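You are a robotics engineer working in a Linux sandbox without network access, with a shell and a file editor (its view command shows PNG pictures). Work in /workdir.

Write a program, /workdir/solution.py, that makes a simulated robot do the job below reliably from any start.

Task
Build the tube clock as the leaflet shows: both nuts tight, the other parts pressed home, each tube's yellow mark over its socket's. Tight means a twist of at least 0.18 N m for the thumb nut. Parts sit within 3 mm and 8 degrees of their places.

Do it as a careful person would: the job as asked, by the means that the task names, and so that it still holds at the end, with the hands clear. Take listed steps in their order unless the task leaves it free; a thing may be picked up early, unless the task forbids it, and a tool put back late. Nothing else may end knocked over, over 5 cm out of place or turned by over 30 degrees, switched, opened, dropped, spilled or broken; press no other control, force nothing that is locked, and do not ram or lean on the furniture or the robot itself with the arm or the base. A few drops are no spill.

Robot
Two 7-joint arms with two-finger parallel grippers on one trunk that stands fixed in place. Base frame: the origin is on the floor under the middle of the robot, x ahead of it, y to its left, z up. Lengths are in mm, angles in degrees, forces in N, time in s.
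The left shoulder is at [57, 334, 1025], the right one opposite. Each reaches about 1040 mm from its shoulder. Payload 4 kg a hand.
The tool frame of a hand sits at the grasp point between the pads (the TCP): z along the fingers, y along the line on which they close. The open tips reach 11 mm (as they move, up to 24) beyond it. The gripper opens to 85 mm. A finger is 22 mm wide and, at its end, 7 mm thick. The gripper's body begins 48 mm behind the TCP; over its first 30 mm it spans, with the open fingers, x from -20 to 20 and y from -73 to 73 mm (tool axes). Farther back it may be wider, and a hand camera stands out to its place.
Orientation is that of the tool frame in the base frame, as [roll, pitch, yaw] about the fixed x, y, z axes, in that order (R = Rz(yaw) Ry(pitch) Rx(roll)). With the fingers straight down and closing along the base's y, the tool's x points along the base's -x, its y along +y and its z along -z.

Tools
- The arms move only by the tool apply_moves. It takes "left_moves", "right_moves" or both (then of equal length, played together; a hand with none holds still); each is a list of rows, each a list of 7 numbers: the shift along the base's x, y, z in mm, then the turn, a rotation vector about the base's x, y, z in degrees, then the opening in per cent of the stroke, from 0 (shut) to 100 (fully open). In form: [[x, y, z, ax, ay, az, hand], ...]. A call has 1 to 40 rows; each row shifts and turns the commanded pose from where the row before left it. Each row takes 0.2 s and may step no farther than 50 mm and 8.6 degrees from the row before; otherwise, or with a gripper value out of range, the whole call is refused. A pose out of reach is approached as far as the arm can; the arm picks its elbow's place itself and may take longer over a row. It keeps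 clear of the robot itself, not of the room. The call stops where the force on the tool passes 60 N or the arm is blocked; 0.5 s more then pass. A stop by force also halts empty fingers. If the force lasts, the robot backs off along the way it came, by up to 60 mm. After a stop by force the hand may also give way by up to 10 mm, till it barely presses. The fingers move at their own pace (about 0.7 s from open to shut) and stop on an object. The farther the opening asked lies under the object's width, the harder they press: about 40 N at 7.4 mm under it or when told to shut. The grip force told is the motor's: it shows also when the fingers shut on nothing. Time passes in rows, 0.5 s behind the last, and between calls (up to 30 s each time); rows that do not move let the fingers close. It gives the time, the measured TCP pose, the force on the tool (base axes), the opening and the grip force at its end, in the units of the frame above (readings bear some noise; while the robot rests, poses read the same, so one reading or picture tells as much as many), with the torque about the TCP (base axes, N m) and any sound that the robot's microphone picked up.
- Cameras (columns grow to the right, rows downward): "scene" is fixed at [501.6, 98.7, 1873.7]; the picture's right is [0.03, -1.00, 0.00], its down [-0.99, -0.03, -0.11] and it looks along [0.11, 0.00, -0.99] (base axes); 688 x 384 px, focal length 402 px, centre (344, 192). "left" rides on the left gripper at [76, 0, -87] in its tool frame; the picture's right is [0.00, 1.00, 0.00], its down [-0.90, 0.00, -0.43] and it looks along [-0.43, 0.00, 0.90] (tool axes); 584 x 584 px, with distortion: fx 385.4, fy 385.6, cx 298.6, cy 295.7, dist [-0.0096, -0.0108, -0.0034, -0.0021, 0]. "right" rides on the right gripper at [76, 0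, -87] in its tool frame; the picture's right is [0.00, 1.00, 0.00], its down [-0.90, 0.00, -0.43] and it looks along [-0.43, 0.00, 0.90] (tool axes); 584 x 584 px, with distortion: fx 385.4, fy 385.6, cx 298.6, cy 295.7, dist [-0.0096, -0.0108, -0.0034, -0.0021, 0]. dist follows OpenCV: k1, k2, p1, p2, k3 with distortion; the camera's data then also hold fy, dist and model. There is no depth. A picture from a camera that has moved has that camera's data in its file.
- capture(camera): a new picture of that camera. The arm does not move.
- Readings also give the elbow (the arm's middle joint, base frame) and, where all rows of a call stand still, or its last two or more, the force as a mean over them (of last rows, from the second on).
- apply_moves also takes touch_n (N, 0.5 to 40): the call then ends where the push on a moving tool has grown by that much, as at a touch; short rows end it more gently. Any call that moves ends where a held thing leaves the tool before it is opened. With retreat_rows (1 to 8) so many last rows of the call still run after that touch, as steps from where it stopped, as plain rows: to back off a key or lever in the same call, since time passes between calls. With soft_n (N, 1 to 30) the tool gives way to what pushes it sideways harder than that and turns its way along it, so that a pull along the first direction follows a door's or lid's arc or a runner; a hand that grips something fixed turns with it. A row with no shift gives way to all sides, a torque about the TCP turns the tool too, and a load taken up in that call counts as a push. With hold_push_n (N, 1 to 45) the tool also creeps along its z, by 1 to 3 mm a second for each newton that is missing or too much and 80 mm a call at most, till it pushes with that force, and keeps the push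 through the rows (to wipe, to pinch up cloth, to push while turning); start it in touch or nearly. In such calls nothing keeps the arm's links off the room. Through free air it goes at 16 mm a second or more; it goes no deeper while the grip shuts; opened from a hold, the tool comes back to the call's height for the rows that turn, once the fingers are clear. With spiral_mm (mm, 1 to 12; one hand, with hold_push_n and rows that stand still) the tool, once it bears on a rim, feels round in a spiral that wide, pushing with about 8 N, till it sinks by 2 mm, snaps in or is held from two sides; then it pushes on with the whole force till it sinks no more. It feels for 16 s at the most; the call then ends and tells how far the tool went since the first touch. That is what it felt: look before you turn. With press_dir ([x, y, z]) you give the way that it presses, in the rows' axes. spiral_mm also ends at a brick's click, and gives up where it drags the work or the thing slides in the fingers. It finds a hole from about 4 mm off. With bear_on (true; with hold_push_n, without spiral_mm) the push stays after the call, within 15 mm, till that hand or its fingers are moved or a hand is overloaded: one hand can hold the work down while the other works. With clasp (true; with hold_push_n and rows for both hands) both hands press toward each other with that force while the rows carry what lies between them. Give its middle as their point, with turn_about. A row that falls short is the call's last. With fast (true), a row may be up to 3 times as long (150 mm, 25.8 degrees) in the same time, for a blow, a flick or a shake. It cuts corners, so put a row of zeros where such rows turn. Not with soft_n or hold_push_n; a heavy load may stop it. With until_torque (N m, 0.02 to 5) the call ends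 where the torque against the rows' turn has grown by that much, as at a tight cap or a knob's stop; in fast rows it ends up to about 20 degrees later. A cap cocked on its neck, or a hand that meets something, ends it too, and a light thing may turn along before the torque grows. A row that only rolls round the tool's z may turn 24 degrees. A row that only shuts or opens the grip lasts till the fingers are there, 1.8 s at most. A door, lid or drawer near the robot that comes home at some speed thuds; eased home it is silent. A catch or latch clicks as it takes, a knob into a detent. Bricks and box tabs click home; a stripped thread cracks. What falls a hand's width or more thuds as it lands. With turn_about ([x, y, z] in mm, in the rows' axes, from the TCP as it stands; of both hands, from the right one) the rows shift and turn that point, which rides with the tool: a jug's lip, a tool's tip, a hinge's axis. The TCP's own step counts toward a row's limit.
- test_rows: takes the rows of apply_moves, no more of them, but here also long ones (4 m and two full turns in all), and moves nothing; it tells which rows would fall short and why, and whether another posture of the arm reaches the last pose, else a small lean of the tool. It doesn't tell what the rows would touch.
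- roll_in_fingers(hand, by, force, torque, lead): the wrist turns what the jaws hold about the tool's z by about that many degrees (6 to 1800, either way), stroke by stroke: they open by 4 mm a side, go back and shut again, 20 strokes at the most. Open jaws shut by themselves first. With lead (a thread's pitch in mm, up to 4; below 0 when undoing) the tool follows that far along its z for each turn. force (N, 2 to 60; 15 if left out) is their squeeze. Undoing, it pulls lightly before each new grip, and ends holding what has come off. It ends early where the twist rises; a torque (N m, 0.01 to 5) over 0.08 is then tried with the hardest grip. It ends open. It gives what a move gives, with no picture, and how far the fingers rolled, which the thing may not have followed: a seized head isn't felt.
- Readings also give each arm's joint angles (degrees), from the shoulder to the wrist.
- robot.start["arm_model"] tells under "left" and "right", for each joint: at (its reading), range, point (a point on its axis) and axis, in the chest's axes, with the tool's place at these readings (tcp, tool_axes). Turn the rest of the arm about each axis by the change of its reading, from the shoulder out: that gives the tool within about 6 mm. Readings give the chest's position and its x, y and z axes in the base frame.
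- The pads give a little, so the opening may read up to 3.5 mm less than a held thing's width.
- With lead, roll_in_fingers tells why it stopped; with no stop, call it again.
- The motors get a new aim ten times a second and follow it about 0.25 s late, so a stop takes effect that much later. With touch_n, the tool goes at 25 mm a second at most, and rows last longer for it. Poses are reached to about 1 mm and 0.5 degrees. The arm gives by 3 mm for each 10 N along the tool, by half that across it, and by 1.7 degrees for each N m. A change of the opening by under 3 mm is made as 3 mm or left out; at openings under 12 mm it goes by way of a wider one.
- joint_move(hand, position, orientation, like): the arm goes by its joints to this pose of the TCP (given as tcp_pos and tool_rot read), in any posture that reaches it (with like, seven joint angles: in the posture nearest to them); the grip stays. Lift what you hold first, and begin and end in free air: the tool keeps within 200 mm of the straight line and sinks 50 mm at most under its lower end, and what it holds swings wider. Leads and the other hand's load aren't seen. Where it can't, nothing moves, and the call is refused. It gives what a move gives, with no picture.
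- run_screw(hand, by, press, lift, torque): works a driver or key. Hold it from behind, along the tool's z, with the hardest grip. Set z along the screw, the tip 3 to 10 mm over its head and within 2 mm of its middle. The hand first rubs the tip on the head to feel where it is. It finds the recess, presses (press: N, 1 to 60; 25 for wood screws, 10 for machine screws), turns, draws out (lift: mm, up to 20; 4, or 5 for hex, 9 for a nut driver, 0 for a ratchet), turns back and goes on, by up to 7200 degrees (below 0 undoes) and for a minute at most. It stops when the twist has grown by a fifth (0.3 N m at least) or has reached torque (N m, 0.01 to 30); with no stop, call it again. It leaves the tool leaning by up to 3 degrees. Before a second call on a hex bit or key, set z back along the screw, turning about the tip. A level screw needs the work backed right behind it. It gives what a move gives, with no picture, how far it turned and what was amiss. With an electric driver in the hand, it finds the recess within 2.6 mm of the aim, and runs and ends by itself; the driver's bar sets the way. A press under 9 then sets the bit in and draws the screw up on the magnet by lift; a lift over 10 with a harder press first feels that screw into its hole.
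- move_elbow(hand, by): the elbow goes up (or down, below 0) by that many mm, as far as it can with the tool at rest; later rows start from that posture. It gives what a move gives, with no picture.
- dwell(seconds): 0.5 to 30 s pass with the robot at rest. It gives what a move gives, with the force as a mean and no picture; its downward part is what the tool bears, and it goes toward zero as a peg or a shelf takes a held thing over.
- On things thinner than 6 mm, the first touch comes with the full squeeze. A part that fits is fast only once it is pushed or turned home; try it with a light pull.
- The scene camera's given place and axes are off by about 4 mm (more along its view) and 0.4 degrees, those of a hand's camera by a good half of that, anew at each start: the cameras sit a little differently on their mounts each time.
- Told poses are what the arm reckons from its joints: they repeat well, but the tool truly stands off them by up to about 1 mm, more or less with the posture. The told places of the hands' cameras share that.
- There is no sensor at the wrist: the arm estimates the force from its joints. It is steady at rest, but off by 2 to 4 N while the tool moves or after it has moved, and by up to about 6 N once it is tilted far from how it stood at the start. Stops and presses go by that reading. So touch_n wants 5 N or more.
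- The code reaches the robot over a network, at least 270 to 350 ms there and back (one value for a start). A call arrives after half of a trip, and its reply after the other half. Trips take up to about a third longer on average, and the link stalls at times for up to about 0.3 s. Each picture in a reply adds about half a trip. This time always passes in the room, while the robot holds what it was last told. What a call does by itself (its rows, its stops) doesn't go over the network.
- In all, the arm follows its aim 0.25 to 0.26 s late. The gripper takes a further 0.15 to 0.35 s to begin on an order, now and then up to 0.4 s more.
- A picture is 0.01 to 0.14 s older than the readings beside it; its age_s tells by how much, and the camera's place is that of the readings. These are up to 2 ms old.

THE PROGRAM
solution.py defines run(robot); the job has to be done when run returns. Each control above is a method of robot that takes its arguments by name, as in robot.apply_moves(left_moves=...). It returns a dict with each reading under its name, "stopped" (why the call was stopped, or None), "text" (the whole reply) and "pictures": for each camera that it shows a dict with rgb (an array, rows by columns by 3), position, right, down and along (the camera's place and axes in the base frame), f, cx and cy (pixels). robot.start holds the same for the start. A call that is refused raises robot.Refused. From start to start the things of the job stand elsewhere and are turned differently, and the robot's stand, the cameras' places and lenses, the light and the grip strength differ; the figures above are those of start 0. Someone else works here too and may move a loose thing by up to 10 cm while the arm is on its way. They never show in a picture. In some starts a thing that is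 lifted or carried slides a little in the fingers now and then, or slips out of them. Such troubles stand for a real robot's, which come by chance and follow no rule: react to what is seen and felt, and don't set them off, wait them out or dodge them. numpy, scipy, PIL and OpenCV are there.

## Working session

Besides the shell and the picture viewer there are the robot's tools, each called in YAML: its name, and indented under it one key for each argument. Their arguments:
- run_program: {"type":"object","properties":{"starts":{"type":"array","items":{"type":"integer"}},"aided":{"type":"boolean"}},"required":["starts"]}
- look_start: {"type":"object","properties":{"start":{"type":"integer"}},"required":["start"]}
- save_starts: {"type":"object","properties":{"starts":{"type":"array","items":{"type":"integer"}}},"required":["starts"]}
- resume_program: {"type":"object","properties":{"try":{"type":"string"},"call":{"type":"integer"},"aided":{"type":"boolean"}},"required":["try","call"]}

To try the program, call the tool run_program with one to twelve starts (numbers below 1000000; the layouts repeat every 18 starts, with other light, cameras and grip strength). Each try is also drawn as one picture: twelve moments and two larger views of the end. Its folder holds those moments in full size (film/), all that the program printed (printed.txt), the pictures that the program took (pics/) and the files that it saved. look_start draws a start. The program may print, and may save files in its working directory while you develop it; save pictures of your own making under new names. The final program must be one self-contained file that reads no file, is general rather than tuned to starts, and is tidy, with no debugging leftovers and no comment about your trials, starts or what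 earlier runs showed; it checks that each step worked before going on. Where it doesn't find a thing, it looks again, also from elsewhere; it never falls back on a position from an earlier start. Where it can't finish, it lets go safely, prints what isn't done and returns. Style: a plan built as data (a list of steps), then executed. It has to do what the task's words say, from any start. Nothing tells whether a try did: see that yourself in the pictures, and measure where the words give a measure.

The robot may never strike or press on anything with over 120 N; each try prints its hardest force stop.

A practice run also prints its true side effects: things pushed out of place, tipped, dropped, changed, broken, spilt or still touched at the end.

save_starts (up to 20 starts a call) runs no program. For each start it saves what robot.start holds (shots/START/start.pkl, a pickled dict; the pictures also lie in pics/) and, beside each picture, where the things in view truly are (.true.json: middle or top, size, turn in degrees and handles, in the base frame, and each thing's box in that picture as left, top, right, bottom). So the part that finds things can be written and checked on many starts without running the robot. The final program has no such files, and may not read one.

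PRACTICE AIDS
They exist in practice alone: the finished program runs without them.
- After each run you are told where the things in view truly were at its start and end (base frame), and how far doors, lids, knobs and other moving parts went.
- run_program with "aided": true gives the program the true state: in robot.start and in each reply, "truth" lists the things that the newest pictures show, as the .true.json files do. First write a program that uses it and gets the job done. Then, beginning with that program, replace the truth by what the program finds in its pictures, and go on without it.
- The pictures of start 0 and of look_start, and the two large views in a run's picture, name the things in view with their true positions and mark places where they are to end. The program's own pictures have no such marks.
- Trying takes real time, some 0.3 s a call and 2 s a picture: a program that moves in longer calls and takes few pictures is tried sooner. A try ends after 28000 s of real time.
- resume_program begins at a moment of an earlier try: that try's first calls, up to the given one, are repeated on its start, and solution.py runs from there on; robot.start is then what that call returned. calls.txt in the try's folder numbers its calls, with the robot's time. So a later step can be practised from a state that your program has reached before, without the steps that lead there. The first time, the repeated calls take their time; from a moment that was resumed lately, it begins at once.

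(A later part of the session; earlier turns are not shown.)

```bash
cd /workdir; cat dev/src/f_arm.py dev/src/h_steps.py dev/src/i_world.py
```

```text
# ---------------------------------------------------------------- the arms

UPPER_ARM, FOREARM, WRIST_TO_TCP = 420.8, 314.3, 309.5
SWIVEL, SWIVEL_RANGE, EASY_JOINTS = np.radians(35), np.radians((-35, 70)), np.array([180, 180, 180, 180, 120, 180, 180])
ROW_MM, ROW_DEGREES, ROWS_A_CALL, SWING_LEVEL = 45.0, 8.0, 40, 1000.0


class Trouble(Exception):
    """A step didn't go as it should."""


def signed_angle(a, b, axis):
    return np.degrees(np.arctan2((np.cross(a, b) * axis).sum(-1), (a * b).sum(-1)))


def between(A, B, step=ROW_MM, winding=0):
    """Poses from A (left out) to B: the tool's z swings the short way, and its roll makes so many more turns."""
    axis = np.cross(A[:3, 2], B[:3, 2])
    axis = axis if np.linalg.norm(axis) > 1e-6 else A[:3, 0]
    swing = angle(A[:3, 2], B[:3, 2])
    roll = signed_angle((turn(axis, swing) @ A)[:3, 0], B[:3, 0], B[:3, 2]) + 360 * winding
    way = B[:3, 3] - A[:3, 3]
    n = int(np.ceil(max(1, np.linalg.norm(way) / step, np.hypot(swing, roll) / ROW_DEGREES)))
    return [frame((turn(axis, s * swing) @ A @ turn("z", s * roll))[:3, :3], A[:3, 3] + s * way)
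            for s in np.arange(1, n + 1) / n]


class Arm:
    """One arm with its gripper and camera. Its poses are in the frame that both arms share."""

    def __init__(self, robot, name):
        self.robot, self.name, self.side = robot, name, 1 if name == "left" else -1
        self.model = {key: np.array(value) for key, value in robot.start["arm_model"][name].items()}
        self.chest = np.array(robot.start["chest position"])
        self.shoulder = self.chest + self.model["point"][0] * (1, 1, 0)
        self.limits = np.clip(self.model["range"].T, -EASY_JOINTS, EASY_JOINTS).T
        self.berth = shift(420, self.side * 480, 1060) @ downward()
        self.mount, self.cast, self.opening, self.partner = MOUNT, np.ones(3), STROKE, None
        self.part, self.grasp, self.held, self.flaw, self.snapped = None, None, 0.0, 0.0, False
        self.read(robot.start)
        self.pose = self.measured

    def read(self, reply):
        def value(key):
            return np.array(reply[f"{self.name}_{key}"], float)
        self.measured = frame(Rotation.from_euler("xyz", value("tool_rot"), degrees=True).as_matrix(), value("tcp_pos"))
        self.width, self.joints = float(value("width")), value("joint angles")
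        self.stopped, self.text = reply["stopped"], reply["text"]
        self.snapped |= any("snap" in line for line in self.text.splitlines() if line.startswith("heard"))

    def call(self, control, **arguments):
        try:
            reply = getattr(self.robot, control)(**arguments)
        except self.robot.Refused as refusal:
            raise Trouble(f"the {self.name} arm refused a move: {refusal}") from refusal
        self.read(reply)
        self.partner.read(reply)

    def pose_at(self, joints):
        """The tool's pose at these joint angles."""
        T = shift(*self.chest)
        for point, axis, by in zip(self.model["point"], self.model["axis"], joints - self.model["at"]):
            T = T @ shift(*point) @ turn(axis, by) @ shift(*-point)
        return T @ frame(self.model["tool_axes"].T, self.model["tcp"])

    def skeleton(self, poses, straightest=False):
        """The elbow's and the wrist's places, with the elbow as it usually is or where it leaves the wrist least bent."""
        wrist = poses[..., :3, 3] - WRIST_TO_TCP * poses[..., :3, 2]
        span = np.linalg.norm(wrist - self.shoulder, axis=-1, keepdims=True)
        ahead = (wrist - self.shoulder) / span
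        foot = (UPPER_ARM ** 2 - FOREARM ** 2 + span ** 2) / (2 * span)
        up = unit(UP - ahead[..., 2:] * ahead)
        out, swivel = self.side * np.cross(up, ahead), SWIVEL
        if straightest:
            swivel = np.clip(np.arctan2(*(-(poses[..., :3, 2] * way).sum(-1, keepdims=True) for way in (out, up))), *SWIVEL_RANGE)
        radius = np.sqrt(np.maximum(UPPER_ARM ** 2 - foot ** 2, 1))
        return self.shoulder + foot * ahead + radius * (np.cos(swivel) * up + np.sin(swivel) * out), wrist

    def posture(self, poses):
        """The joint angles for these poses, and the reach (mm) that is left."""
        elbow, wrist = self.skeleton(poses)
        links = [UP, unit(elbow - self.shoulder), unit(wrist - elbow), poses[..., :3, 2]]
        hinges = [np.array([0, 1.0, 0])] + [unit(np.cross(a, b)) for a, b in zip(links, links[1:])]
        hinges.append(-poses[..., :3, 1])
        joints = []
        for k, link in enumerate(links):
            joints.append(signed_angle(hinges[k], hinges[k + 1], link) * (self.side if k else -self.side))
            if k < 3:
                joints.append(signed_angle(link, links[k + 1], hinges[k + 1]))
        return np.stack(joints, -1), UPPER_ARM + FOREARM - np.linalg.norm(wrist - self.shoulder, axis=-1)

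    def strain(self, poses, caution=1):
        """How awkward these poses are for the arm: 0 at ease, inf if out of reach."""
        (joints, spare), (elbow, wrist) = self.posture(poses), self.skeleton(poses, True)
        bend = np.degrees(np.arccos(np.clip((unit(wrist - elbow) * poses[..., :3, 2]).sum(-1), -1, 1)))
        room = np.minimum(joints - self.limits[:, 0], self.limits[:, 1] - joints)
        least = np.minimum(np.minimum(room[..., :6].min(-1), bend - 8), spare)
        strain = np.maximum(1 - least / (30 * caution), 0) + 2 * np.maximum(1 - room[..., 6] / (30 * caution), 0)
        return np.where(least < 7, np.inf, strain)

    def within_reach(self, T):
        """The pose, drawn towards the shoulder if it lies too far out."""
        way = self.shoulder - put(T, (0, 0, -WRIST_TO_TCP))
        return shift(*unit(way) * max(np.linalg.norm(way) + 7 - UPPER_ARM - FOREARM, 0)) @ T

    def wound(self, A, B, step=ROW_MM):
        """The poses from A to B, rolling the way that keeps the last joint off its stops."""
        def worst(poses):
            rolls = np.unwrap(self.posture(np.array([A, *poses]))[0][:, 6], period=360)
            return np.abs(rolls - 360 * np.round((rolls[0] - self.joints[6]) / 360))[-1]
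        return min((between(A, B, step, winding) for winding in (0, -1, 1)), key=worst)

    def rows(self, poses):
        return [[*map(float, gap(A, B)), self.opening / STROKE * 100] for A, B in zip([self.pose, *poses], poses)]

    def follow(self, poses, **options):
        """Moves through the poses; tells whether the tool got to the last one."""
        for first in range(0, len(poses), ROWS_A_CALL):
            some = poses[first:first + ROWS_A_CALL]
            self.call("apply_moves", **{self.name + "_moves": self.rows(some)}, **options)
            miss = gap(self.measured, some[-1])
            arrived = not self.stopped and "out of reach" not in self.text and small(miss, 15, 10)
            self.pose = some[-1] if arrived and small(miss, 1.6, 1.2) else self.measured
            if not arrived:
                return False
        return True

    def go(self, goal, step=ROW_MM, **options):
        return self.follow(between(self.pose, goal, step), **options)

    def stay(self, rows=1, **options):
        self.follow([self.pose] * rows, **options)
        if options:
            self.pose = self.measured

    def grip(self, opening):
        self.opening = float(np.clip(opening, 0, STROKE))
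        self.stay()

    def command(self, control, **arguments):
        self.call(control, hand=self.name, **arguments)
        self.pose = self.measured

    def swing(self, goal):
        """Goes by the joints to the goal, in the arm's usual posture; in stages if it can't be done at once."""
        def move(T, like):
            self.command("joint_move", position=T[:3, 3].tolist(), like=like.tolist(),
                         orientation=Rotation.from_matrix(T[:3, :3]).as_euler("xyz", degrees=True).tolist())
        usual = self.posture(goal)[0]
        try:
            move(goal, usual)
        except Trouble:
            for joints in np.linspace(self.joints, usual, 9)[1:-1]:
                with contextlib.suppress(Trouble):
                    move(self.within_reach(raised(self.pose_at(joints), SWING_LEVEL)), joints)
            move(goal, usual)

    def picture(self):
        return self.robot.capture(camera=self.name)["pictures"][self.name]

    def calibrate(self, pictures):
        """Finds the camera's seat on the hand and its colour cast from pictures of the bench."""
        self.mount = find_mount(pictures, self.width)
        slacks = (0.7, 0.17, 0.2), (0.5, 0.1, 0.12), (0.35, 0.08, 0.1)
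        self.cast = np.median([colour_gain(self.view(picture).bench, np.ones(3), slacks) for picture in pictures], 0)

    def view(self, picture):
        view = View(picture)
        view.tool = view.told @ inv(MOUNT)
        view.T = view.tool @ self.mount
        view.free = ~view.covered(hand_shape(self.width), view.tool)
        floor = view.on_level(lattice(*[np.arange(4, n, 8) for n in view.size[::-1]])[:, ::-1], MAT_Z)
        bench = view.free[4::8, 4::8].ravel() & (np.abs(floor[:, :2] - (750, 0)) < (280, 650)).all(1)
        view.bench = view.smooth[4::8, 4::8].reshape(-1, 3)[bench]
        view.colours = colour_bins(view.smooth * colour_gain(view.bench, self.cast))
        view.colours[[0, -1]] = view.colours[:, [0, -1]] = -1
        view.bins = np.where(view.free, view.colours, -1)
        return view

    def look(self):
        view = self.view(self.picture())
        self.pose = view.tool
        return view
# ---------------------------------------------------------------- the plan

# fit: how the part is fixed; place: where its foot ends, in the base's frame;
# entry: how far above that it meets the base if it is off centre; catch: how far above that if it is not.
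Step = collections.namedtuple("Step", "name kind fit place entry catch")
PLAN = [*(Step(f"{kind} module", kind, "press", (MODULES[kind][0], REAR_Y, 32.2), 6.0, 1.8) for kind in MODULES),
        Step("cover plate", "plate", "lay", (0.0, REAR_Y, 58.3), 16.7, 0.0),
        *(Step(f"thumb nut {n}", "nut", "screw", (x, REAR_Y, 62.3), 12.7, 6.0) for n, x in enumerate(POST_XS, 1)),
        *(Step(f"knob {n}", "knob", "press", (x, REAR_Y, 64.2), 10.7, 2.5) for n, x in enumerate(SHAFT_XS, 1)),
        *(Step(f"lamp {n}", "lamp", "press", (x, SOCKET_Y, 32.2), 8.0, 2.0) for n, x in enumerate(LAMP_XS, 1)),
        *(Step(f"tube {n}", "tube", "press", (x, SOCKET_Y, 32.2), 8.0, 2.0) for n, x in enumerate(TUBE_XS, 1))]

# ---------------------------------------------------------------- what is known of the bench

class Thing:
    def __init__(self, kind, pose, sureness=1.0):
        self.kind, self.pose, self.sureness = kind, pose, sureness

    @property
    def shape(self):
        return SHAPES[self.kind]


class World:
    """Where the base, the seated parts and the loose things are."""

    def __init__(self):
        self.bench, self.base, self.clutter = None, None, None
        self.loose, self.seated, self.bumps = [], {}, []
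        self.rebuild()

    def assembly(self, but=None):
        """The shape of the base with the parts that sit in it, leaving out that of one step."""
        return Shape(BASE.solids + [solid.moved(shift(*step.place) @ spin, step.fit == "press")
                                    for step, spin in self.seated.items() if step != but for solid in SHAPES[step.kind].solids])

    def rebuild(self):
        SHAPES["base"] = self.assembly()
        LOOKS["base"] = Looks(SHAPES["base"])

    def things(self, but=None):
        return [(thing.shape, thing.pose) for thing in (self.base, *self.loose) if thing is not but]

    def seat(self, step):
        return self.base.pose @ shift(*step.place)

    def room(self, but=None, step=None):
        """The free space, leaving out one loose thing, or what a step's part is to cover."""
        known = self.bench.with_things(self.bench.ground, self.things(but) + self.bumps)
        if step:
            seat = self.seat(step)
            known = np.minimum(known, np.where(self.bench.footprint([(SHAPES[step.kind], seat)], 0), seat[2, 3], np.inf))
        return Room(known, self.clutter)

    def rest(self, kind):
        """The heights that a thing of this kind may lie on."""
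        if kind in ("base", "rack", "plate"):
            return self.bench.ground + (PLATE_SUPPORT if kind == "plate" else 0)
        under = [(thing.shape, shift(z=-RACK_HOLES * (kind == "lamp" and thing.kind == "rack")) @ thing.pose)
                 for thing in (self.base, *self.loose) if thing.kind in ("base", "plate", "rack")]
        return ndimage.grey_opening(self.bench.with_things(self.bench.ground, under), 8)

    def rested(self, kind, T, views):
        """The pose drawn onto the ground, if the thing lies flat on level ground."""
        shape = SHAPES[kind]
        under = self.rest(kind)[self.bench.cells(put(T, shape.centre + 0.7 * (shape.hull - shape.centre)))]
        axis = T[:3, 2] * (1, 1, 0) if kind == "tube" else UP * np.sign(T[2, 2])
        slant = 20 if kind in ROUND else -1 if kind in MODULES and T[2, 2] < 0 else 7
        if np.ptp(under) > 1 or angle(T[:3, 2], axis) > slant or abs(put(T, shape.hull)[:, 2].min() - under[0]) > 4:
            return T
        level = turn(np.cross(T[:3, 2], axis), angle(T[:3, 2], axis))
        flat = shift(*middle(kind, T)) @ level @ shift(*-middle(kind, T)) @ T
        flat[2, 3] += under[0] - put(flat, shape.corners)[:, 2].min()
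        spin = np.outer(*[np.r_[0, 0, 0, flat[:3, 2]]] * 2)
        prior = np.linalg.inv(np.diag([9, 9, 0.1, 0.1, 0.1, 16]) + 25 * spin)
        return fit_edges(shape, flat, views, prior, (5, 4, 3, 2, 2), 1.0)[0]

    def take_stock(self, views, wanted):
        """Finds the base and so many loose things of each kind in pictures of the whole bench."""
        bench = self.bench = self.bench or Bench(views)
        near, self.loose = bench.footprint([(Shape([bench.mat]), np.eye(4))], 130) & bench.on_table, []
        for kind, count in wanted.items():
            occupied, bulky = bench.occupied(views), SHAPES[kind].radius > 50
            where = near & ndimage.binary_dilation(occupied, iterations=3)
            if not bulky:
                deep = ndimage.distance_transform_edt(ndimage.binary_closing(occupied), CELL) > 21
                where = near & (ndimage.distance_transform_edt(~deep, CELL) > 10)
            leads = bench.search(kind, views, where, self.rest(kind), count)[:count] if count else []
            if kind == "base" and not (leads and leads[0][1] > 0.5):
                raise Trouble("the clock's base isn't in view")
            found = [Thing(kind, T, sureness) for T, sureness in leads if sureness > 0.45]
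            if kind == "base":
                self.base = found[0]
            else:
                self.loose += found
            for thing in found:
                thing.pose = self.facing(kind, thing.pose)
                explain(views, thing.shape, thing.pose)
                if kind in ("base", "plate") or kind == "knob" and thing.sureness > 0.7:
                    near &= ~bench.footprint([(thing.shape, thing.pose)], 2)
        self.clutter = bench.clutter(views, self.things())

    def locate(self, thing, views, radius):
        """Looks for a loose thing within the radius of where it was; tells how sure the find is."""
        kind, views = thing.kind, [copy.copy(view) for view in views]
        for view in views:
            view.bins = view.bins.copy()
        for shape, T in self.things(thing):
            explain(views, shape, T)
        T = settle(kind, thing.pose, views, 2.5, 8)
        fits = [(T, merit(kind, T, views) - self.bench.oddness(kind, T, self.rest(kind)) + 0.03)]
        where = self.bench.around(middle(kind, thing.pose), radius)
        fits += self.bench.candidates(kind, views, where, self.rest(kind), 1 if radius < 20 else 6)
        others = [middle(kind, other.pose) for other in self.loose if other.kind == kind and other is not thing]
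        fits = [fit for fit in fits if all(np.linalg.norm(middle(kind, fit[0]) - p) > 14 for p in others)] or fits
        T = self.rested(kind, max(fits, key=lambda fit: fit[1])[0], views)
        T = spun(T, views)[0] if kind == "tube" else T
        return self.facing(kind, T), merit(kind, T, views[-1:])

    def facing(self, kind, T):
        """The pose; for the plate, whose ends are alike, the one that is nearer to its pose in the clock."""
        return T @ turn("z", 180 * (kind == "plate" and T[:3, 0] @ self.base.pose[:3, 0] < 0))
```

```bash
cd /workdir; cat dev/src/h_plan.py
```

```text
# ---------------------------------------------------------------- room for the hand

GAPE, RELEASE, GAPE_PRICES = 16.0, 7.0, {16.0: 0.0, 10.0: 0.4, 6.0: 1.4}


def hand_boxes(width):
    """The middles and half sizes of boxes that enclose the hand at this opening; the first six are the fingers."""
    tip, y = tip_depth(width), width / 2
    one_side = np.array([[(-11, y, tip - 38), (11, y + 7, tip)], [(-6.5, y + 7, tip - 42), (6.5, y + 13.3, tip - 6.5)],
                         [(-14, y + 1, tip - 58), (14, y + 15, tip - 39)], [(-14, y + 15, tip - 58), (14, y + 34, tip - 44)],
                         [(-20, 5, -90), (20, 58 + 0.19 * width, tip - 57)]])
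    rest = [[(-20, -20, -100), (20, 20, -47)], [(-38, -42, -150), (38, 42, -97)], [(36, -14, -124), (99, 14, -84)],
            [(-58, -17, -125), (-30, 17, -86)], [(0, -48, -184), (84, 48, -132)], [(-46, -46, -350), (46, 46, -150)]]
    boxes = np.vstack([np.stack([one_side, one_side * (1, -1, 1)], 1).reshape(-1, 2, 3), rest])
    return boxes.mean(1), np.abs(boxes[:, 1] - boxes[:, 0]) / 2


def skin(middle, half, spacing):
    """Points all over a box."""
    points = lattice(*(np.linspace(-1, 1, int(np.ceil(2 * h / spacing)) + 1) for h in half))
    return middle + half * points[np.abs(points).max(1) == 1]


@functools.lru_cache(None)
def hand_points(width):
    """Points on the fingers, and on the rest of the hand."""
    boxes = list(zip(*hand_boxes(width)))
    return np.vstack([skin(*b, 4.5) for b in boxes[:4]] + [skin(*b, 7) for b in boxes[4:6]]), \
        np.vstack([skin(*b, 15 if b[0][2] > -130 else 25) for b in boxes[6:]])


def hand_hull(width):
    """The boxes that enclose the hand, as a shape."""
    return Shape([box(*zip(middle - half, middle + half), "black", False) for middle, half in zip(*hand_boxes(width))])


def hands_apart(first, first_width, seconds, second_width):
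    """The least gap between a hand at one pose and a hand at each of several others."""
    (a, half_a), (b, half_b) = hand_boxes(first_width), hand_boxes(second_width)
    relative = inv(first) @ seconds
    R, p = relative[:, :3, :3], relative[:, :3, 3]
    b_in_a, a_in_b = R @ b.T + p[..., None], R.transpose(0, 2, 1) @ (a.T - p[..., None])
    wide_b, wide_a = np.abs(R) @ half_b.T, np.abs(R).transpose(0, 2, 1) @ half_a.T
    gaps = np.full((len(seconds), len(a), len(b)), -np.inf)
    for k in range(3):
        np.maximum(gaps, np.abs(b_in_a[:, k, None] - a[:, k, None]) - wide_b[:, k, None] - half_a[:, k, None], out=gaps)
        np.maximum(gaps, np.abs(a_in_b[:, k, :, None] - b[:, k]) - wide_a[:, k, :, None] - half_b[:, k], out=gaps)
    gaps[:, 6:] -= 4
    gaps[:, :, 6:] -= 4
    return gaps.reshape(len(seconds), -1).min(1)


class Room:
    """The free space over the bench, from the heights of the known things and the likely heights of the rest."""

    def __init__(self, known, clutter):
        self.maps, self.widened = {"known": known, "all": np.maximum(known, clutter)}, {}

    def headroom(self, poses, points, margin, which="all"):
        """For each pose, how far its points stay above all that lies within the margin of them."""
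        if (margin, which) not in self.widened:
            disc = np.hypot(*np.mgrid[-15:16, -15:16]) * CELL <= margin
            self.widened[margin, which] = cv2.dilate(self.maps[which].astype(np.float32), disc.astype(np.uint8))
        onto_map = np.diag([1 / CELL, 1 / CELL, 1, 1]) @ shift(*-BENCH[:, 0]) @ poses
        points = np.c_[points, np.ones(len(points))].T.astype(np.float32)
        row, column, z = onto_map[:, :3].transpose(1, 0, 2).astype(np.float32) @ points
        return (z - cv2.remap(self.widened[margin, which], column, row, cv2.INTER_NEAREST, borderValue=0)).min(1)

    def crowding(self, poses, shut, opened):
        """What speaks against a hand that opens and shuts at these poses: 0 with ample room, inf if it would hit."""
        (fingers, body), tips = hand_points(round(min(opened, STROKE))), hand_points(round(shut))[0]
        fingers = np.vstack([fingers, tips[tips[:, 2] > 5]])
        cost = np.zeros(len(poses))
        for which, points, margin, height, price in (
                ("known", fingers, 0, -1, np.inf), ("known", body, 3, 2, np.inf),
                ("known", fingers, 2, 0.8, 1), ("known", body, 7, 4, 3),
                ("all", fingers, 2, 0.8, 8), ("all", body, 7, 4, 5), ("all", fingers, 4.5, 0.8, 0.8),
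                ("all", fingers, 9, 0.8, 0.3), ("all", body, 16, 12, 0.6)):
            left = np.flatnonzero(np.isfinite(cost))
            if len(left):
                cost[left[self.headroom(poses[left], points, margin, which) < height]] += price
        return cost


# ---------------------------------------------------------------- ways to hold a part

ROUND, STANDING = ("nut", "knob", "lamp"), (*MODULES, "nut", "knob")
ALL_ROUND = range(0, 360, 15)
LEANS = (*ALL_ROUND, -22.5, -7.5, 7.5, 22.5)


def grips(kind):
    """Where pads can hold a kind: turns about its z, width, half length and z span of the faces, aims and bites."""
    if kind in MODULES:
        _, length, width, _ = MODULES[kind]
        return [(turns, 2 * across, along, (0, 10), [5, 8], np.arange(-2.5, 8))
                for turns, across, along in (((0, 180), width, length), ((90, 270), length, width))]
    return {"plate": [((0, 180), 48, 30, (0, 4), [2], (4, 6, 8, 10))],
            "nut": [(ALL_ROUND, 25.6, 0, (5, 15), [10], (0, 2, 4, 6, 7.5))],
            "knob": [(ALL_ROUND, 21, 0, (0, 15.5), [8], (-1.5, -0.7, 0.5, 2.5, 4, 5.5, 8))],
            "lamp": [(ALL_ROUND, 11.2, 0, (8, 50), [24, 32, 40], (3.5, 10))],
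            "tube": [(ALL_ROUND, 20.2, 0, (8, 19), [9, 13.5, 18], (3.5, 6, 8)),
                     (ALL_ROUND, 18, 0, (19, 59), [34, 41, 48], (3.5, 6, 8, 12)),
                     ((0, 180), 6, 5, (1, 8), [-5, -7], (3, 6)), ((90, 270), 11, 3, (1, 8), [-5, -7], (3, 6))]}[kind]


def grip_flaw(kind, tool, width, half, span):
    """What speaks against a hold whose pads close along the part's y: little of the faces held, or off centre."""
    def on_pad(xs, zs):
        faces = lattice(xs, [0], zs)
        x, _, z = put(inv(tool), faces).T
        return faces, np.minimum(11 - np.abs(x), 18.75 - np.abs(z - tip_depth(width) + 18.75))
    on_peg = kind == "tube" and span[0] < 8
    if kind == "tube" and width < 20 and on_pad((-10, 0, 10) if on_peg else [0], np.arange(8, 19.1))[1].max() > -1.9:
        return np.inf
    faces, inside = on_pad(np.arange(-half, half + 0.1), np.arange(span[0] + 0.5, span[1]))
    held = np.clip(inside / (2 if half else 5), 0, 1)
    enough = held.sum() / (np.diff(span)[0] * min(15, 2 * half) if half else min(0.75 * np.diff(span)[0], 18))
    if enough < 0.3:
        return np.inf
    return 3 * max(1 - enough, 0) + 0.12 * abs(held @ faces[:, 0] / held.sum()) + 1.5 * on_peg


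class Holds:
    """The ways to hold a kind of part: the tool's poses in its frame, with the widths and what speaks against them."""

    def __init__(self, kind):
        hull, table = Solid(SHAPES[kind].corners, "", False), []
        for turns, width, half, span, aims, bites in grips(kind):
            fingers, body = hand_points(round(width))
            behind = np.vstack([fingers[fingers[:, 2] < tip_depth(width) - 40], body])
            for lean, aim, bite in itertools.product(LEANS, aims, bites):
                tool = shift(z=aim) @ turn("y", 180 + lean) @ shift(z=bite - tip_depth(width))
                flaw = grip_flaw(kind, tool, width, half, span)
                if np.isfinite(flaw) and hull.distance(put(tool, behind)).min() > 2:
                    table += [(turn("z", spin) @ tool, width, flaw, len(table)) for spin in turns]
        for bite, roll in itertools.product((4, 6), (-90, 90)) if kind == "tube" else ():
            end_to_end = shift(z=35) @ turn("y", 90) @ turn("z", roll) @ shift(z=bite - tip_depth(70))
            table += [(turn("z", spin) @ end_to_end, 70, 3.0, len(table)) for spin in ALL_ROUND]
        self.tools, self.widths, self.flaws, self.families = map(np.array, zip(*table))


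HOLDS = functools.lru_cache(None)(Holds)


def downward(yaw=0.0, lean=0.0):
    """The tool pointing down, with its camera towards the yaw and its fingers leaning that way."""
    return turn("z", yaw) @ turn("y", -lean) @ frame(np.diag([1.0, -1, -1]))


def tilt(poses):
    """How far the tool is from pointing straight down, in degrees."""
    return np.degrees(np.arccos(np.clip(-poses[..., 2, 2], -1, 1)))


def reach_cost(arm, room, poses, widths, gape, steepest):
    """What speaks against working at these poses with the fingers that much wider than the widths."""
    cost = np.where(tilt(poses) > steepest, np.inf, arm.strain(poses) + (tilt(poses) / 35) ** 2)
    for width in np.unique(widths):
        some = np.flatnonzero(np.isfinite(cost) & (widths == width))
        cost[some] += room.crowding(poses[some], width, width + gape)
    return cost


def levelled(kind, T):
    """The pose of a round part, turned a little about its axis so that one of its holds closes level."""
    if kind not in (*ROUND, "tube") or abs(T[2, 2]) > 0.995:
        return T
    return T @ turn("z", (np.degrees(np.arctan2(T[2, 1], T[2, 0])) + 7.5) % 15 - 7.5)


def best(costs, count):
    order = np.argsort(costs)[:count]
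    return order[np.isfinite(costs[order])]


def resting(kind):
    """The attitudes in which a part stays put on the mat, each with its lowest point at z = 0."""
    on_side = [turn("x", 90) @ turn("z", roll) for roll in range(45, 316, 15)]
    ways = {"plate": [np.eye(4)], "nut": [np.eye(4), turn("x", 180)], "knob": [np.eye(4), turn("x", 180)],
            "lamp": on_side, "tube": on_side}.get(kind) or [turn("x", roll) for roll in (0, 90, 180, 270)]
    return np.array([shift(z=-put(way, SHAPES[kind].corners)[:, 2].min()) @ way for way in ways])


def laying(ways, tools, widths, least):
    """For each hold and each resting attitude, what speaks against laying the part down that way."""
    ups = ways[:, 2, :3] @ tools[:, :3, :3]
    clear = tools[:, :3, 3] @ ways[:, 2, :3].T + ways[:, 2, 3]
    for width in np.unique(widths):
        middles, halves = map(np.vstack, zip(hand_boxes(width), hand_boxes(min(width + GAPE, STROKE))))
        some = widths == width
        clear[some] += (ups[some] @ middles.T - np.abs(ups[some]) @ halves.T).min(-1)
    slant = np.degrees(np.arccos(np.clip(-ups[..., 2], -1, 1)))
    return np.where((clear > least) & (slant < 53), (slant / 45) ** 2, np.inf)


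Pick = collections.namedtuple("Pick", "cost arm hold tool gape")


class Route:
    """The cheapest way for a part to its seat: straight there, from hand to hand, or laid down and taken anew."""

    HAND_OVER, SET_DOWN, DETOUR = 4.0, 4.5, 13.0

    def __init__(self, arms, kind, goal, room, detours=0):
        self.arms, self.kind, self.goal, self.room, self.holds = arms, kind, goal, room, HOLDS(kind)
        holds, seats, self.ways = self.holds, {}, resting(kind)
        for arm in arms:
            costs = self.seating(arm, goal @ holds.tools, holds.widths)
            if kind in ROUND:
                costs = np.array(ndimage.minimum(costs, holds.families, holds.families))
            seats[arm] = costs + holds.flaws ** 2
        lying = laying(self.ways, holds.tools, holds.widths, 0.8)
        self.anew = np.full(len(self.ways), np.inf if kind == "plate" else self.DETOUR * (1 + detours))
        if kind in STANDING:
            self.anew[0] = self.SET_DOWN + min((lying[:, 0] + holds.flaws + seats[arm]).min() for arm in arms)
        self.onward = {arm: holds.flaws + np.minimum(seats[arm], (lying + self.anew).min(1)) for arm in arms}

    def seating(self, arm, poses, widths):
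        cost = reach_cost(arm, self.room, poses, widths, RELEASE, 4 if self.kind == "nut" else 48)
        if self.kind == "tube":
            eyes = unit((poses[:, :3, :3] @ MOUNT[:3, 3] + poses[:, :3, 3] - self.goal[:3, 3]) @ self.goal[:3, :2])
            cost += np.clip(eyes[:, 1] + 0.55, 0, 0.7) + 3 * (widths > 19)
        return cost

    def seat_now(self, arm, tool, width):
        """The cost of seating the part from this hold, and its turn about its own z in the seat."""
        spins = np.array([turn("z", spin) for spin in (range(0, 360, 10) if self.kind in ROUND else [0])])
        costs = self.seating(arm, self.goal @ spins @ tool, np.full(len(spins), width))
        return costs.min(), spins[costs.argmin()]

    def passing(self, tool, width, some, least=1.5):
        """What speaks against passing the part from this hold to each of some holds of the table."""
        tools, widths = self.holds.tools[some], self.holds.widths[some]
        facing = -tools[:, :3, 2] @ tool[:3, 2]
        apart = np.where((facing > -0.35) & (widths < 60), 99.0, 0.0)
        for other in np.unique(widths):
            for gape in (0, GAPE):
                left = np.flatnonzero((widths == other) & (apart > least))
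                if len(left):
                    gaps = hands_apart(tool, min(width + gape, STROKE), tools[left], other + gape)
                    apart[left] = np.minimum(apart[left], gaps)
        cost = self.HAND_OVER + 0.3 * np.clip(8 - apart, 0, None) + 4 * np.clip(-facing, 0, None)
        return np.where(apart > least, cost, np.inf)

    def hand_over(self, arm, tool, width, twice=False, limit=np.inf):
        """The cost from here on if the other hand takes the part, and the hold in which it does."""
        holds, onward = self.holds, self.onward[arm.partner]
        useful = np.where(onward < min(limit - self.HAND_OVER, self.DETOUR), onward, np.inf)
        some = np.flatnonzero(holds.flaws < 0.6)[::11] if twice else best(useful, 400 if self.kind == "tube" else 1500)
        costs = self.passing(tool, width, some) + (holds.flaws[some] if twice else onward[some])
        if twice:
            some, costs = some[best(costs, 50)], costs[best(costs, 50)]
            for n, k in enumerate(some):
                costs[n] += self.hand_over(arm.partner, holds.tools[k], holds.widths[k], limit=limit - costs[n])[0]
                limit = min(limit, costs[n])
        return (costs.min(), some[costs.argmin()]) if len(some) else (np.inf, None)

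    def next_move(self, arm, tool, width, flaw):
        """What to do with a part in this hold, and the detail of it."""
        seating, spin = self.seat_now(arm, tool, width)
        lying = laying(self.ways, tool[None], np.array([width]), -1.0)[0] + self.anew
        moves = [(seating + flaw ** 2, "seat", spin), (lying.min(), "lay down", self.ways[lying.argmin()])]
        for twice in (False, True):
            cost, hold = self.hand_over(arm, tool, width, twice, min(move[0] for move in moves))
            moves.append((cost, "pass", hold))
        cost, move, detail = min(moves, key=lambda move: move[0])
        if np.isinf(cost):
            raise Trouble(f"there is no way to seat the {self.kind} from this hold")
        return move, detail

    def pick(self, T, room, favoured=None):
        """The best way to take the part from the pose T. A favoured tool pose is kept if it can be."""
        holds, poses, found = self.holds, levelled(self.kind, T) @ self.holds.tools, (np.inf, None, None)
        extra = 6 * np.abs(poses[:, 2, 1]) * (self.kind in (*ROUND, "tube"))
        if favoured is not None:
            extra += 0.5 * np.linalg.norm(poses[:, :3, :3] - favoured[:3, :3], axis=(1, 2))
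        gapes = {arm: np.array([reach_cost(arm, room, poses, holds.widths, gape, 62) + price
                                for gape, price in GAPE_PRICES.items()]) for arm in self.arms}
        costs = {arm: gapes[arm].min(0) + extra for arm in self.arms}
        for arm in self.arms:
            k = (costs[arm] + self.onward[arm]).argmin()
            found = min(found, (costs[arm][k] + self.onward[arm][k], arm, k), key=lambda way: way[0])
        for twice, count in ((False, 90), (True, 4)):
            for arm in self.arms:
                order = best(costs[arm] + holds.flaws, len(poses))
                if self.kind in ROUND:
                    order = order[np.sort(np.unique(holds.families[order], return_index=True)[1])]
                for k in order[:count]:
                    cost = costs[arm][k] + holds.flaws[k]
                    if cost + self.HAND_OVER * (1 + twice) < found[0]:
                        cost += self.hand_over(arm, holds.tools[k], holds.widths[k], twice, found[0] - cost)[0]
                        found = min(found, (cost, arm, k), key=lambda way: way[0])
        cost, arm, k = found
        return Pick(cost, arm, k, poses[k], list(GAPE_PRICES)[gapes[arm][:, k].argmin()]) if arm else Pick(*found, None, 0)


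def meeting(giver, kind, tools, widths, room):
    """Where the part is to be as it passes between these two holds: low down, and easy for both arms."""
    across = unit(tools[0][:3, 2] - tools[1][:3, 2])
    square = frame(axes_zy((0, -giver.side, 0), UP) @ axes_zy(across, (0.37, 0.53, 0.76)).T) @ shift(*-SHAPES[kind].centre)
    slants, places = lattice((-25, 0, 25), (-20, 0, 20), ALL_ROUND), lattice((570, 640), (-150, -50, 50), (870, 910, 960, 1020))
    turns = np.array([turn("z", a) @ turn("x", b) @ turn("y", c) @ square for a, b, c in slants])
    poses = (np.array([shift(*place) for place in places])[:, None] @ turns).reshape(-1, 4, 4)
    cost = np.add.outer(places[:, 2] / 150, np.abs(slants[:, :2]).sum(1) / 150).ravel()
    for arm, tool in zip((giver, giver.partner), tools):
        cost += arm.strain(poses @ tool, 2) + arm.strain(poses @ tool @ shift(z=-60), 2)
        cost += np.abs(arm.posture(poses @ tool)[0][:, 6] - arm.joints[6]) / 900
    for k in best(cost, 2000):
        if all(room.headroom((poses[k] @ tool @ shift(z=back))[None], np.vstack(hand_points(round(min(width + GAPE, STROKE)))), 24)[0] > 20
               for tool, width in zip(tools, widths) for back in (0, -60)):
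            return poses[k]
    raise Trouble("the hands can't meet")


def vantages(arm, kind, T, tools, width, base, room):
    """Poses, best first, from which a free hand sees a part at T while the other hand works at the poses 'tools'."""
    sights = lattice((190, 225, 260, 300, 360, 430), (18, 30, 44), ALL_ROUND)
    cameras = np.array([shift(*put(T, (0, 0, 15))) @ turn("z", yaw) @ turn("y", 90 + dip) @ shift(z=-far) for far, dip, yaw in sights])
    poses = (cameras[:, None] @ np.array([turn("z", roll) @ inv(MOUNT) for roll in range(0, 360, 30)])).reshape(-1, 4, 4)
    wrists = poses[:, :3, 3] - WRIST_TO_TCP * poses[:, :3, 2]
    aside = arm.side * (wrists[:, 1] - put(tools[0], (0, 0, -WRIST_TO_TCP))[1])
    cost = arm.strain(poses, 2) + np.abs(arm.posture(poses)[0][:, 6] - arm.joints[6]) / 400 + (tilt(poses) / 90) ** 2
    cost[(wrists[:, 0] < 230) | (aside < 130) | (tilt(poses) > 75)] = np.inf
    left = np.flatnonzero(np.isfinite(cost))
    if not len(left):
        return []
    apart = np.min([hands_apart(tool, width + RELEASE, poses[left], STROKE) for tool in tools], 0)
    cost[left[(apart < 24) | (room.headroom(poses[left], np.vstack(hand_points(STROKE)), 22) < 15)]] = np.inf
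    poses, cost = poses.reshape(len(sights), -1, 4, 4), cost.reshape(len(sights), -1)
    rolls, own = cost.argmin(1), unit(T[:3, 3] - (tools[0] @ MOUNT)[:3, 3])
    cost = cost.min(1) + sights[:, 0] / 200 + 1.5 * np.abs(cameras[:, :3, 2] @ own)
    cost += 6 * np.clip(0.85 - cameras[:, :3, 2] @ T[:3, 1], 0, 0.6) * (kind == "tube")
    some, screens = best(cost, 40), [(hand_hull(width), tools[0]), base]
    for k in some:
        eye = cameras[k, :3, 3]
        for shape, weight in ((SHAPES[kind], 3), (MARK, 3 * (kind == "tube"))):
            points = put(T, shape.outline(put(inv(T), eye), 2.0)[0])
            cost[k] += weight * hidden(points, eye, screens).mean()
    return [poses[k, rolls[k]] for k in some[np.argsort(cost[some])]]


def shove(route, T, room, bench):
    """A push by the shut fingers that frees a hemmed-in part: the arm, and the tool's poses at its start and end."""
    shape, runs, pushes = SHAPES[route.kind], np.arange(0, 150, 10), []
    body, centre = put(T, shape.corners), put(T, shape.centre)
    core = shape.centre + 0.7 * (shape.corners - shape.centre)
    for yaw in range(0, 360, 5):
        way, across = turn("z", yaw)[:3, :2].T
        if route.kind in ("tube", "lamp") and abs(way @ T[:3, 2]) < 0.9:
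            continue
        moves = np.array([shift(*run * way) for run in runs])
        level = bench.ground[bench.cells(centre + (runs[:, None] + 10) * way)] == bench.ground[bench.cells(centre)]
        free = np.cumprod(level & (room.headroom(shift(*12 * way) @ moves @ T, core, 0) > 0)) > 0
        rear = body[body @ way < (body @ way).min() + 4].mean(0)
        behind = (*(rear - 20 * way)[:2], body[:, 2].min() + 3 + tip_depth(0))
        for arm, aside, roll in itertools.product(route.arms, range(-8, 9, 2), (-90, 90)):
            start = shift(*behind + aside * across) @ downward(yaw + roll)
            costs = np.maximum.accumulate(reach_cost(arm, room, moves @ start, 0 * runs, 0, 10)) + abs(aside) / 5
            pushes += [(costs[k] + runs[k] / 50, arm, start, runs[k] * way) for k in range(3, len(runs), 2) if free[k]]
    found, tried = (np.inf, None), []
    for cost, arm, start, move in sorted(pushes, key=lambda push: push[0]):
        if cost < min(found[0] - 5, 12) and len(tried) < 14 and all(np.linalg.norm(move - other) > 15 for other in tried):
            tried.append(move)
            cost += route.pick(shift(*move - 12 * unit(move)) @ T, room).cost
            found = min(found, (cost, arm, start, shift(*move) @ start), key=lambda push: push[0])
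    if np.isinf(found[0]):
        raise Trouble(f"the {route.kind} lies where the fingers can't get at it")
    return found[1:]
```

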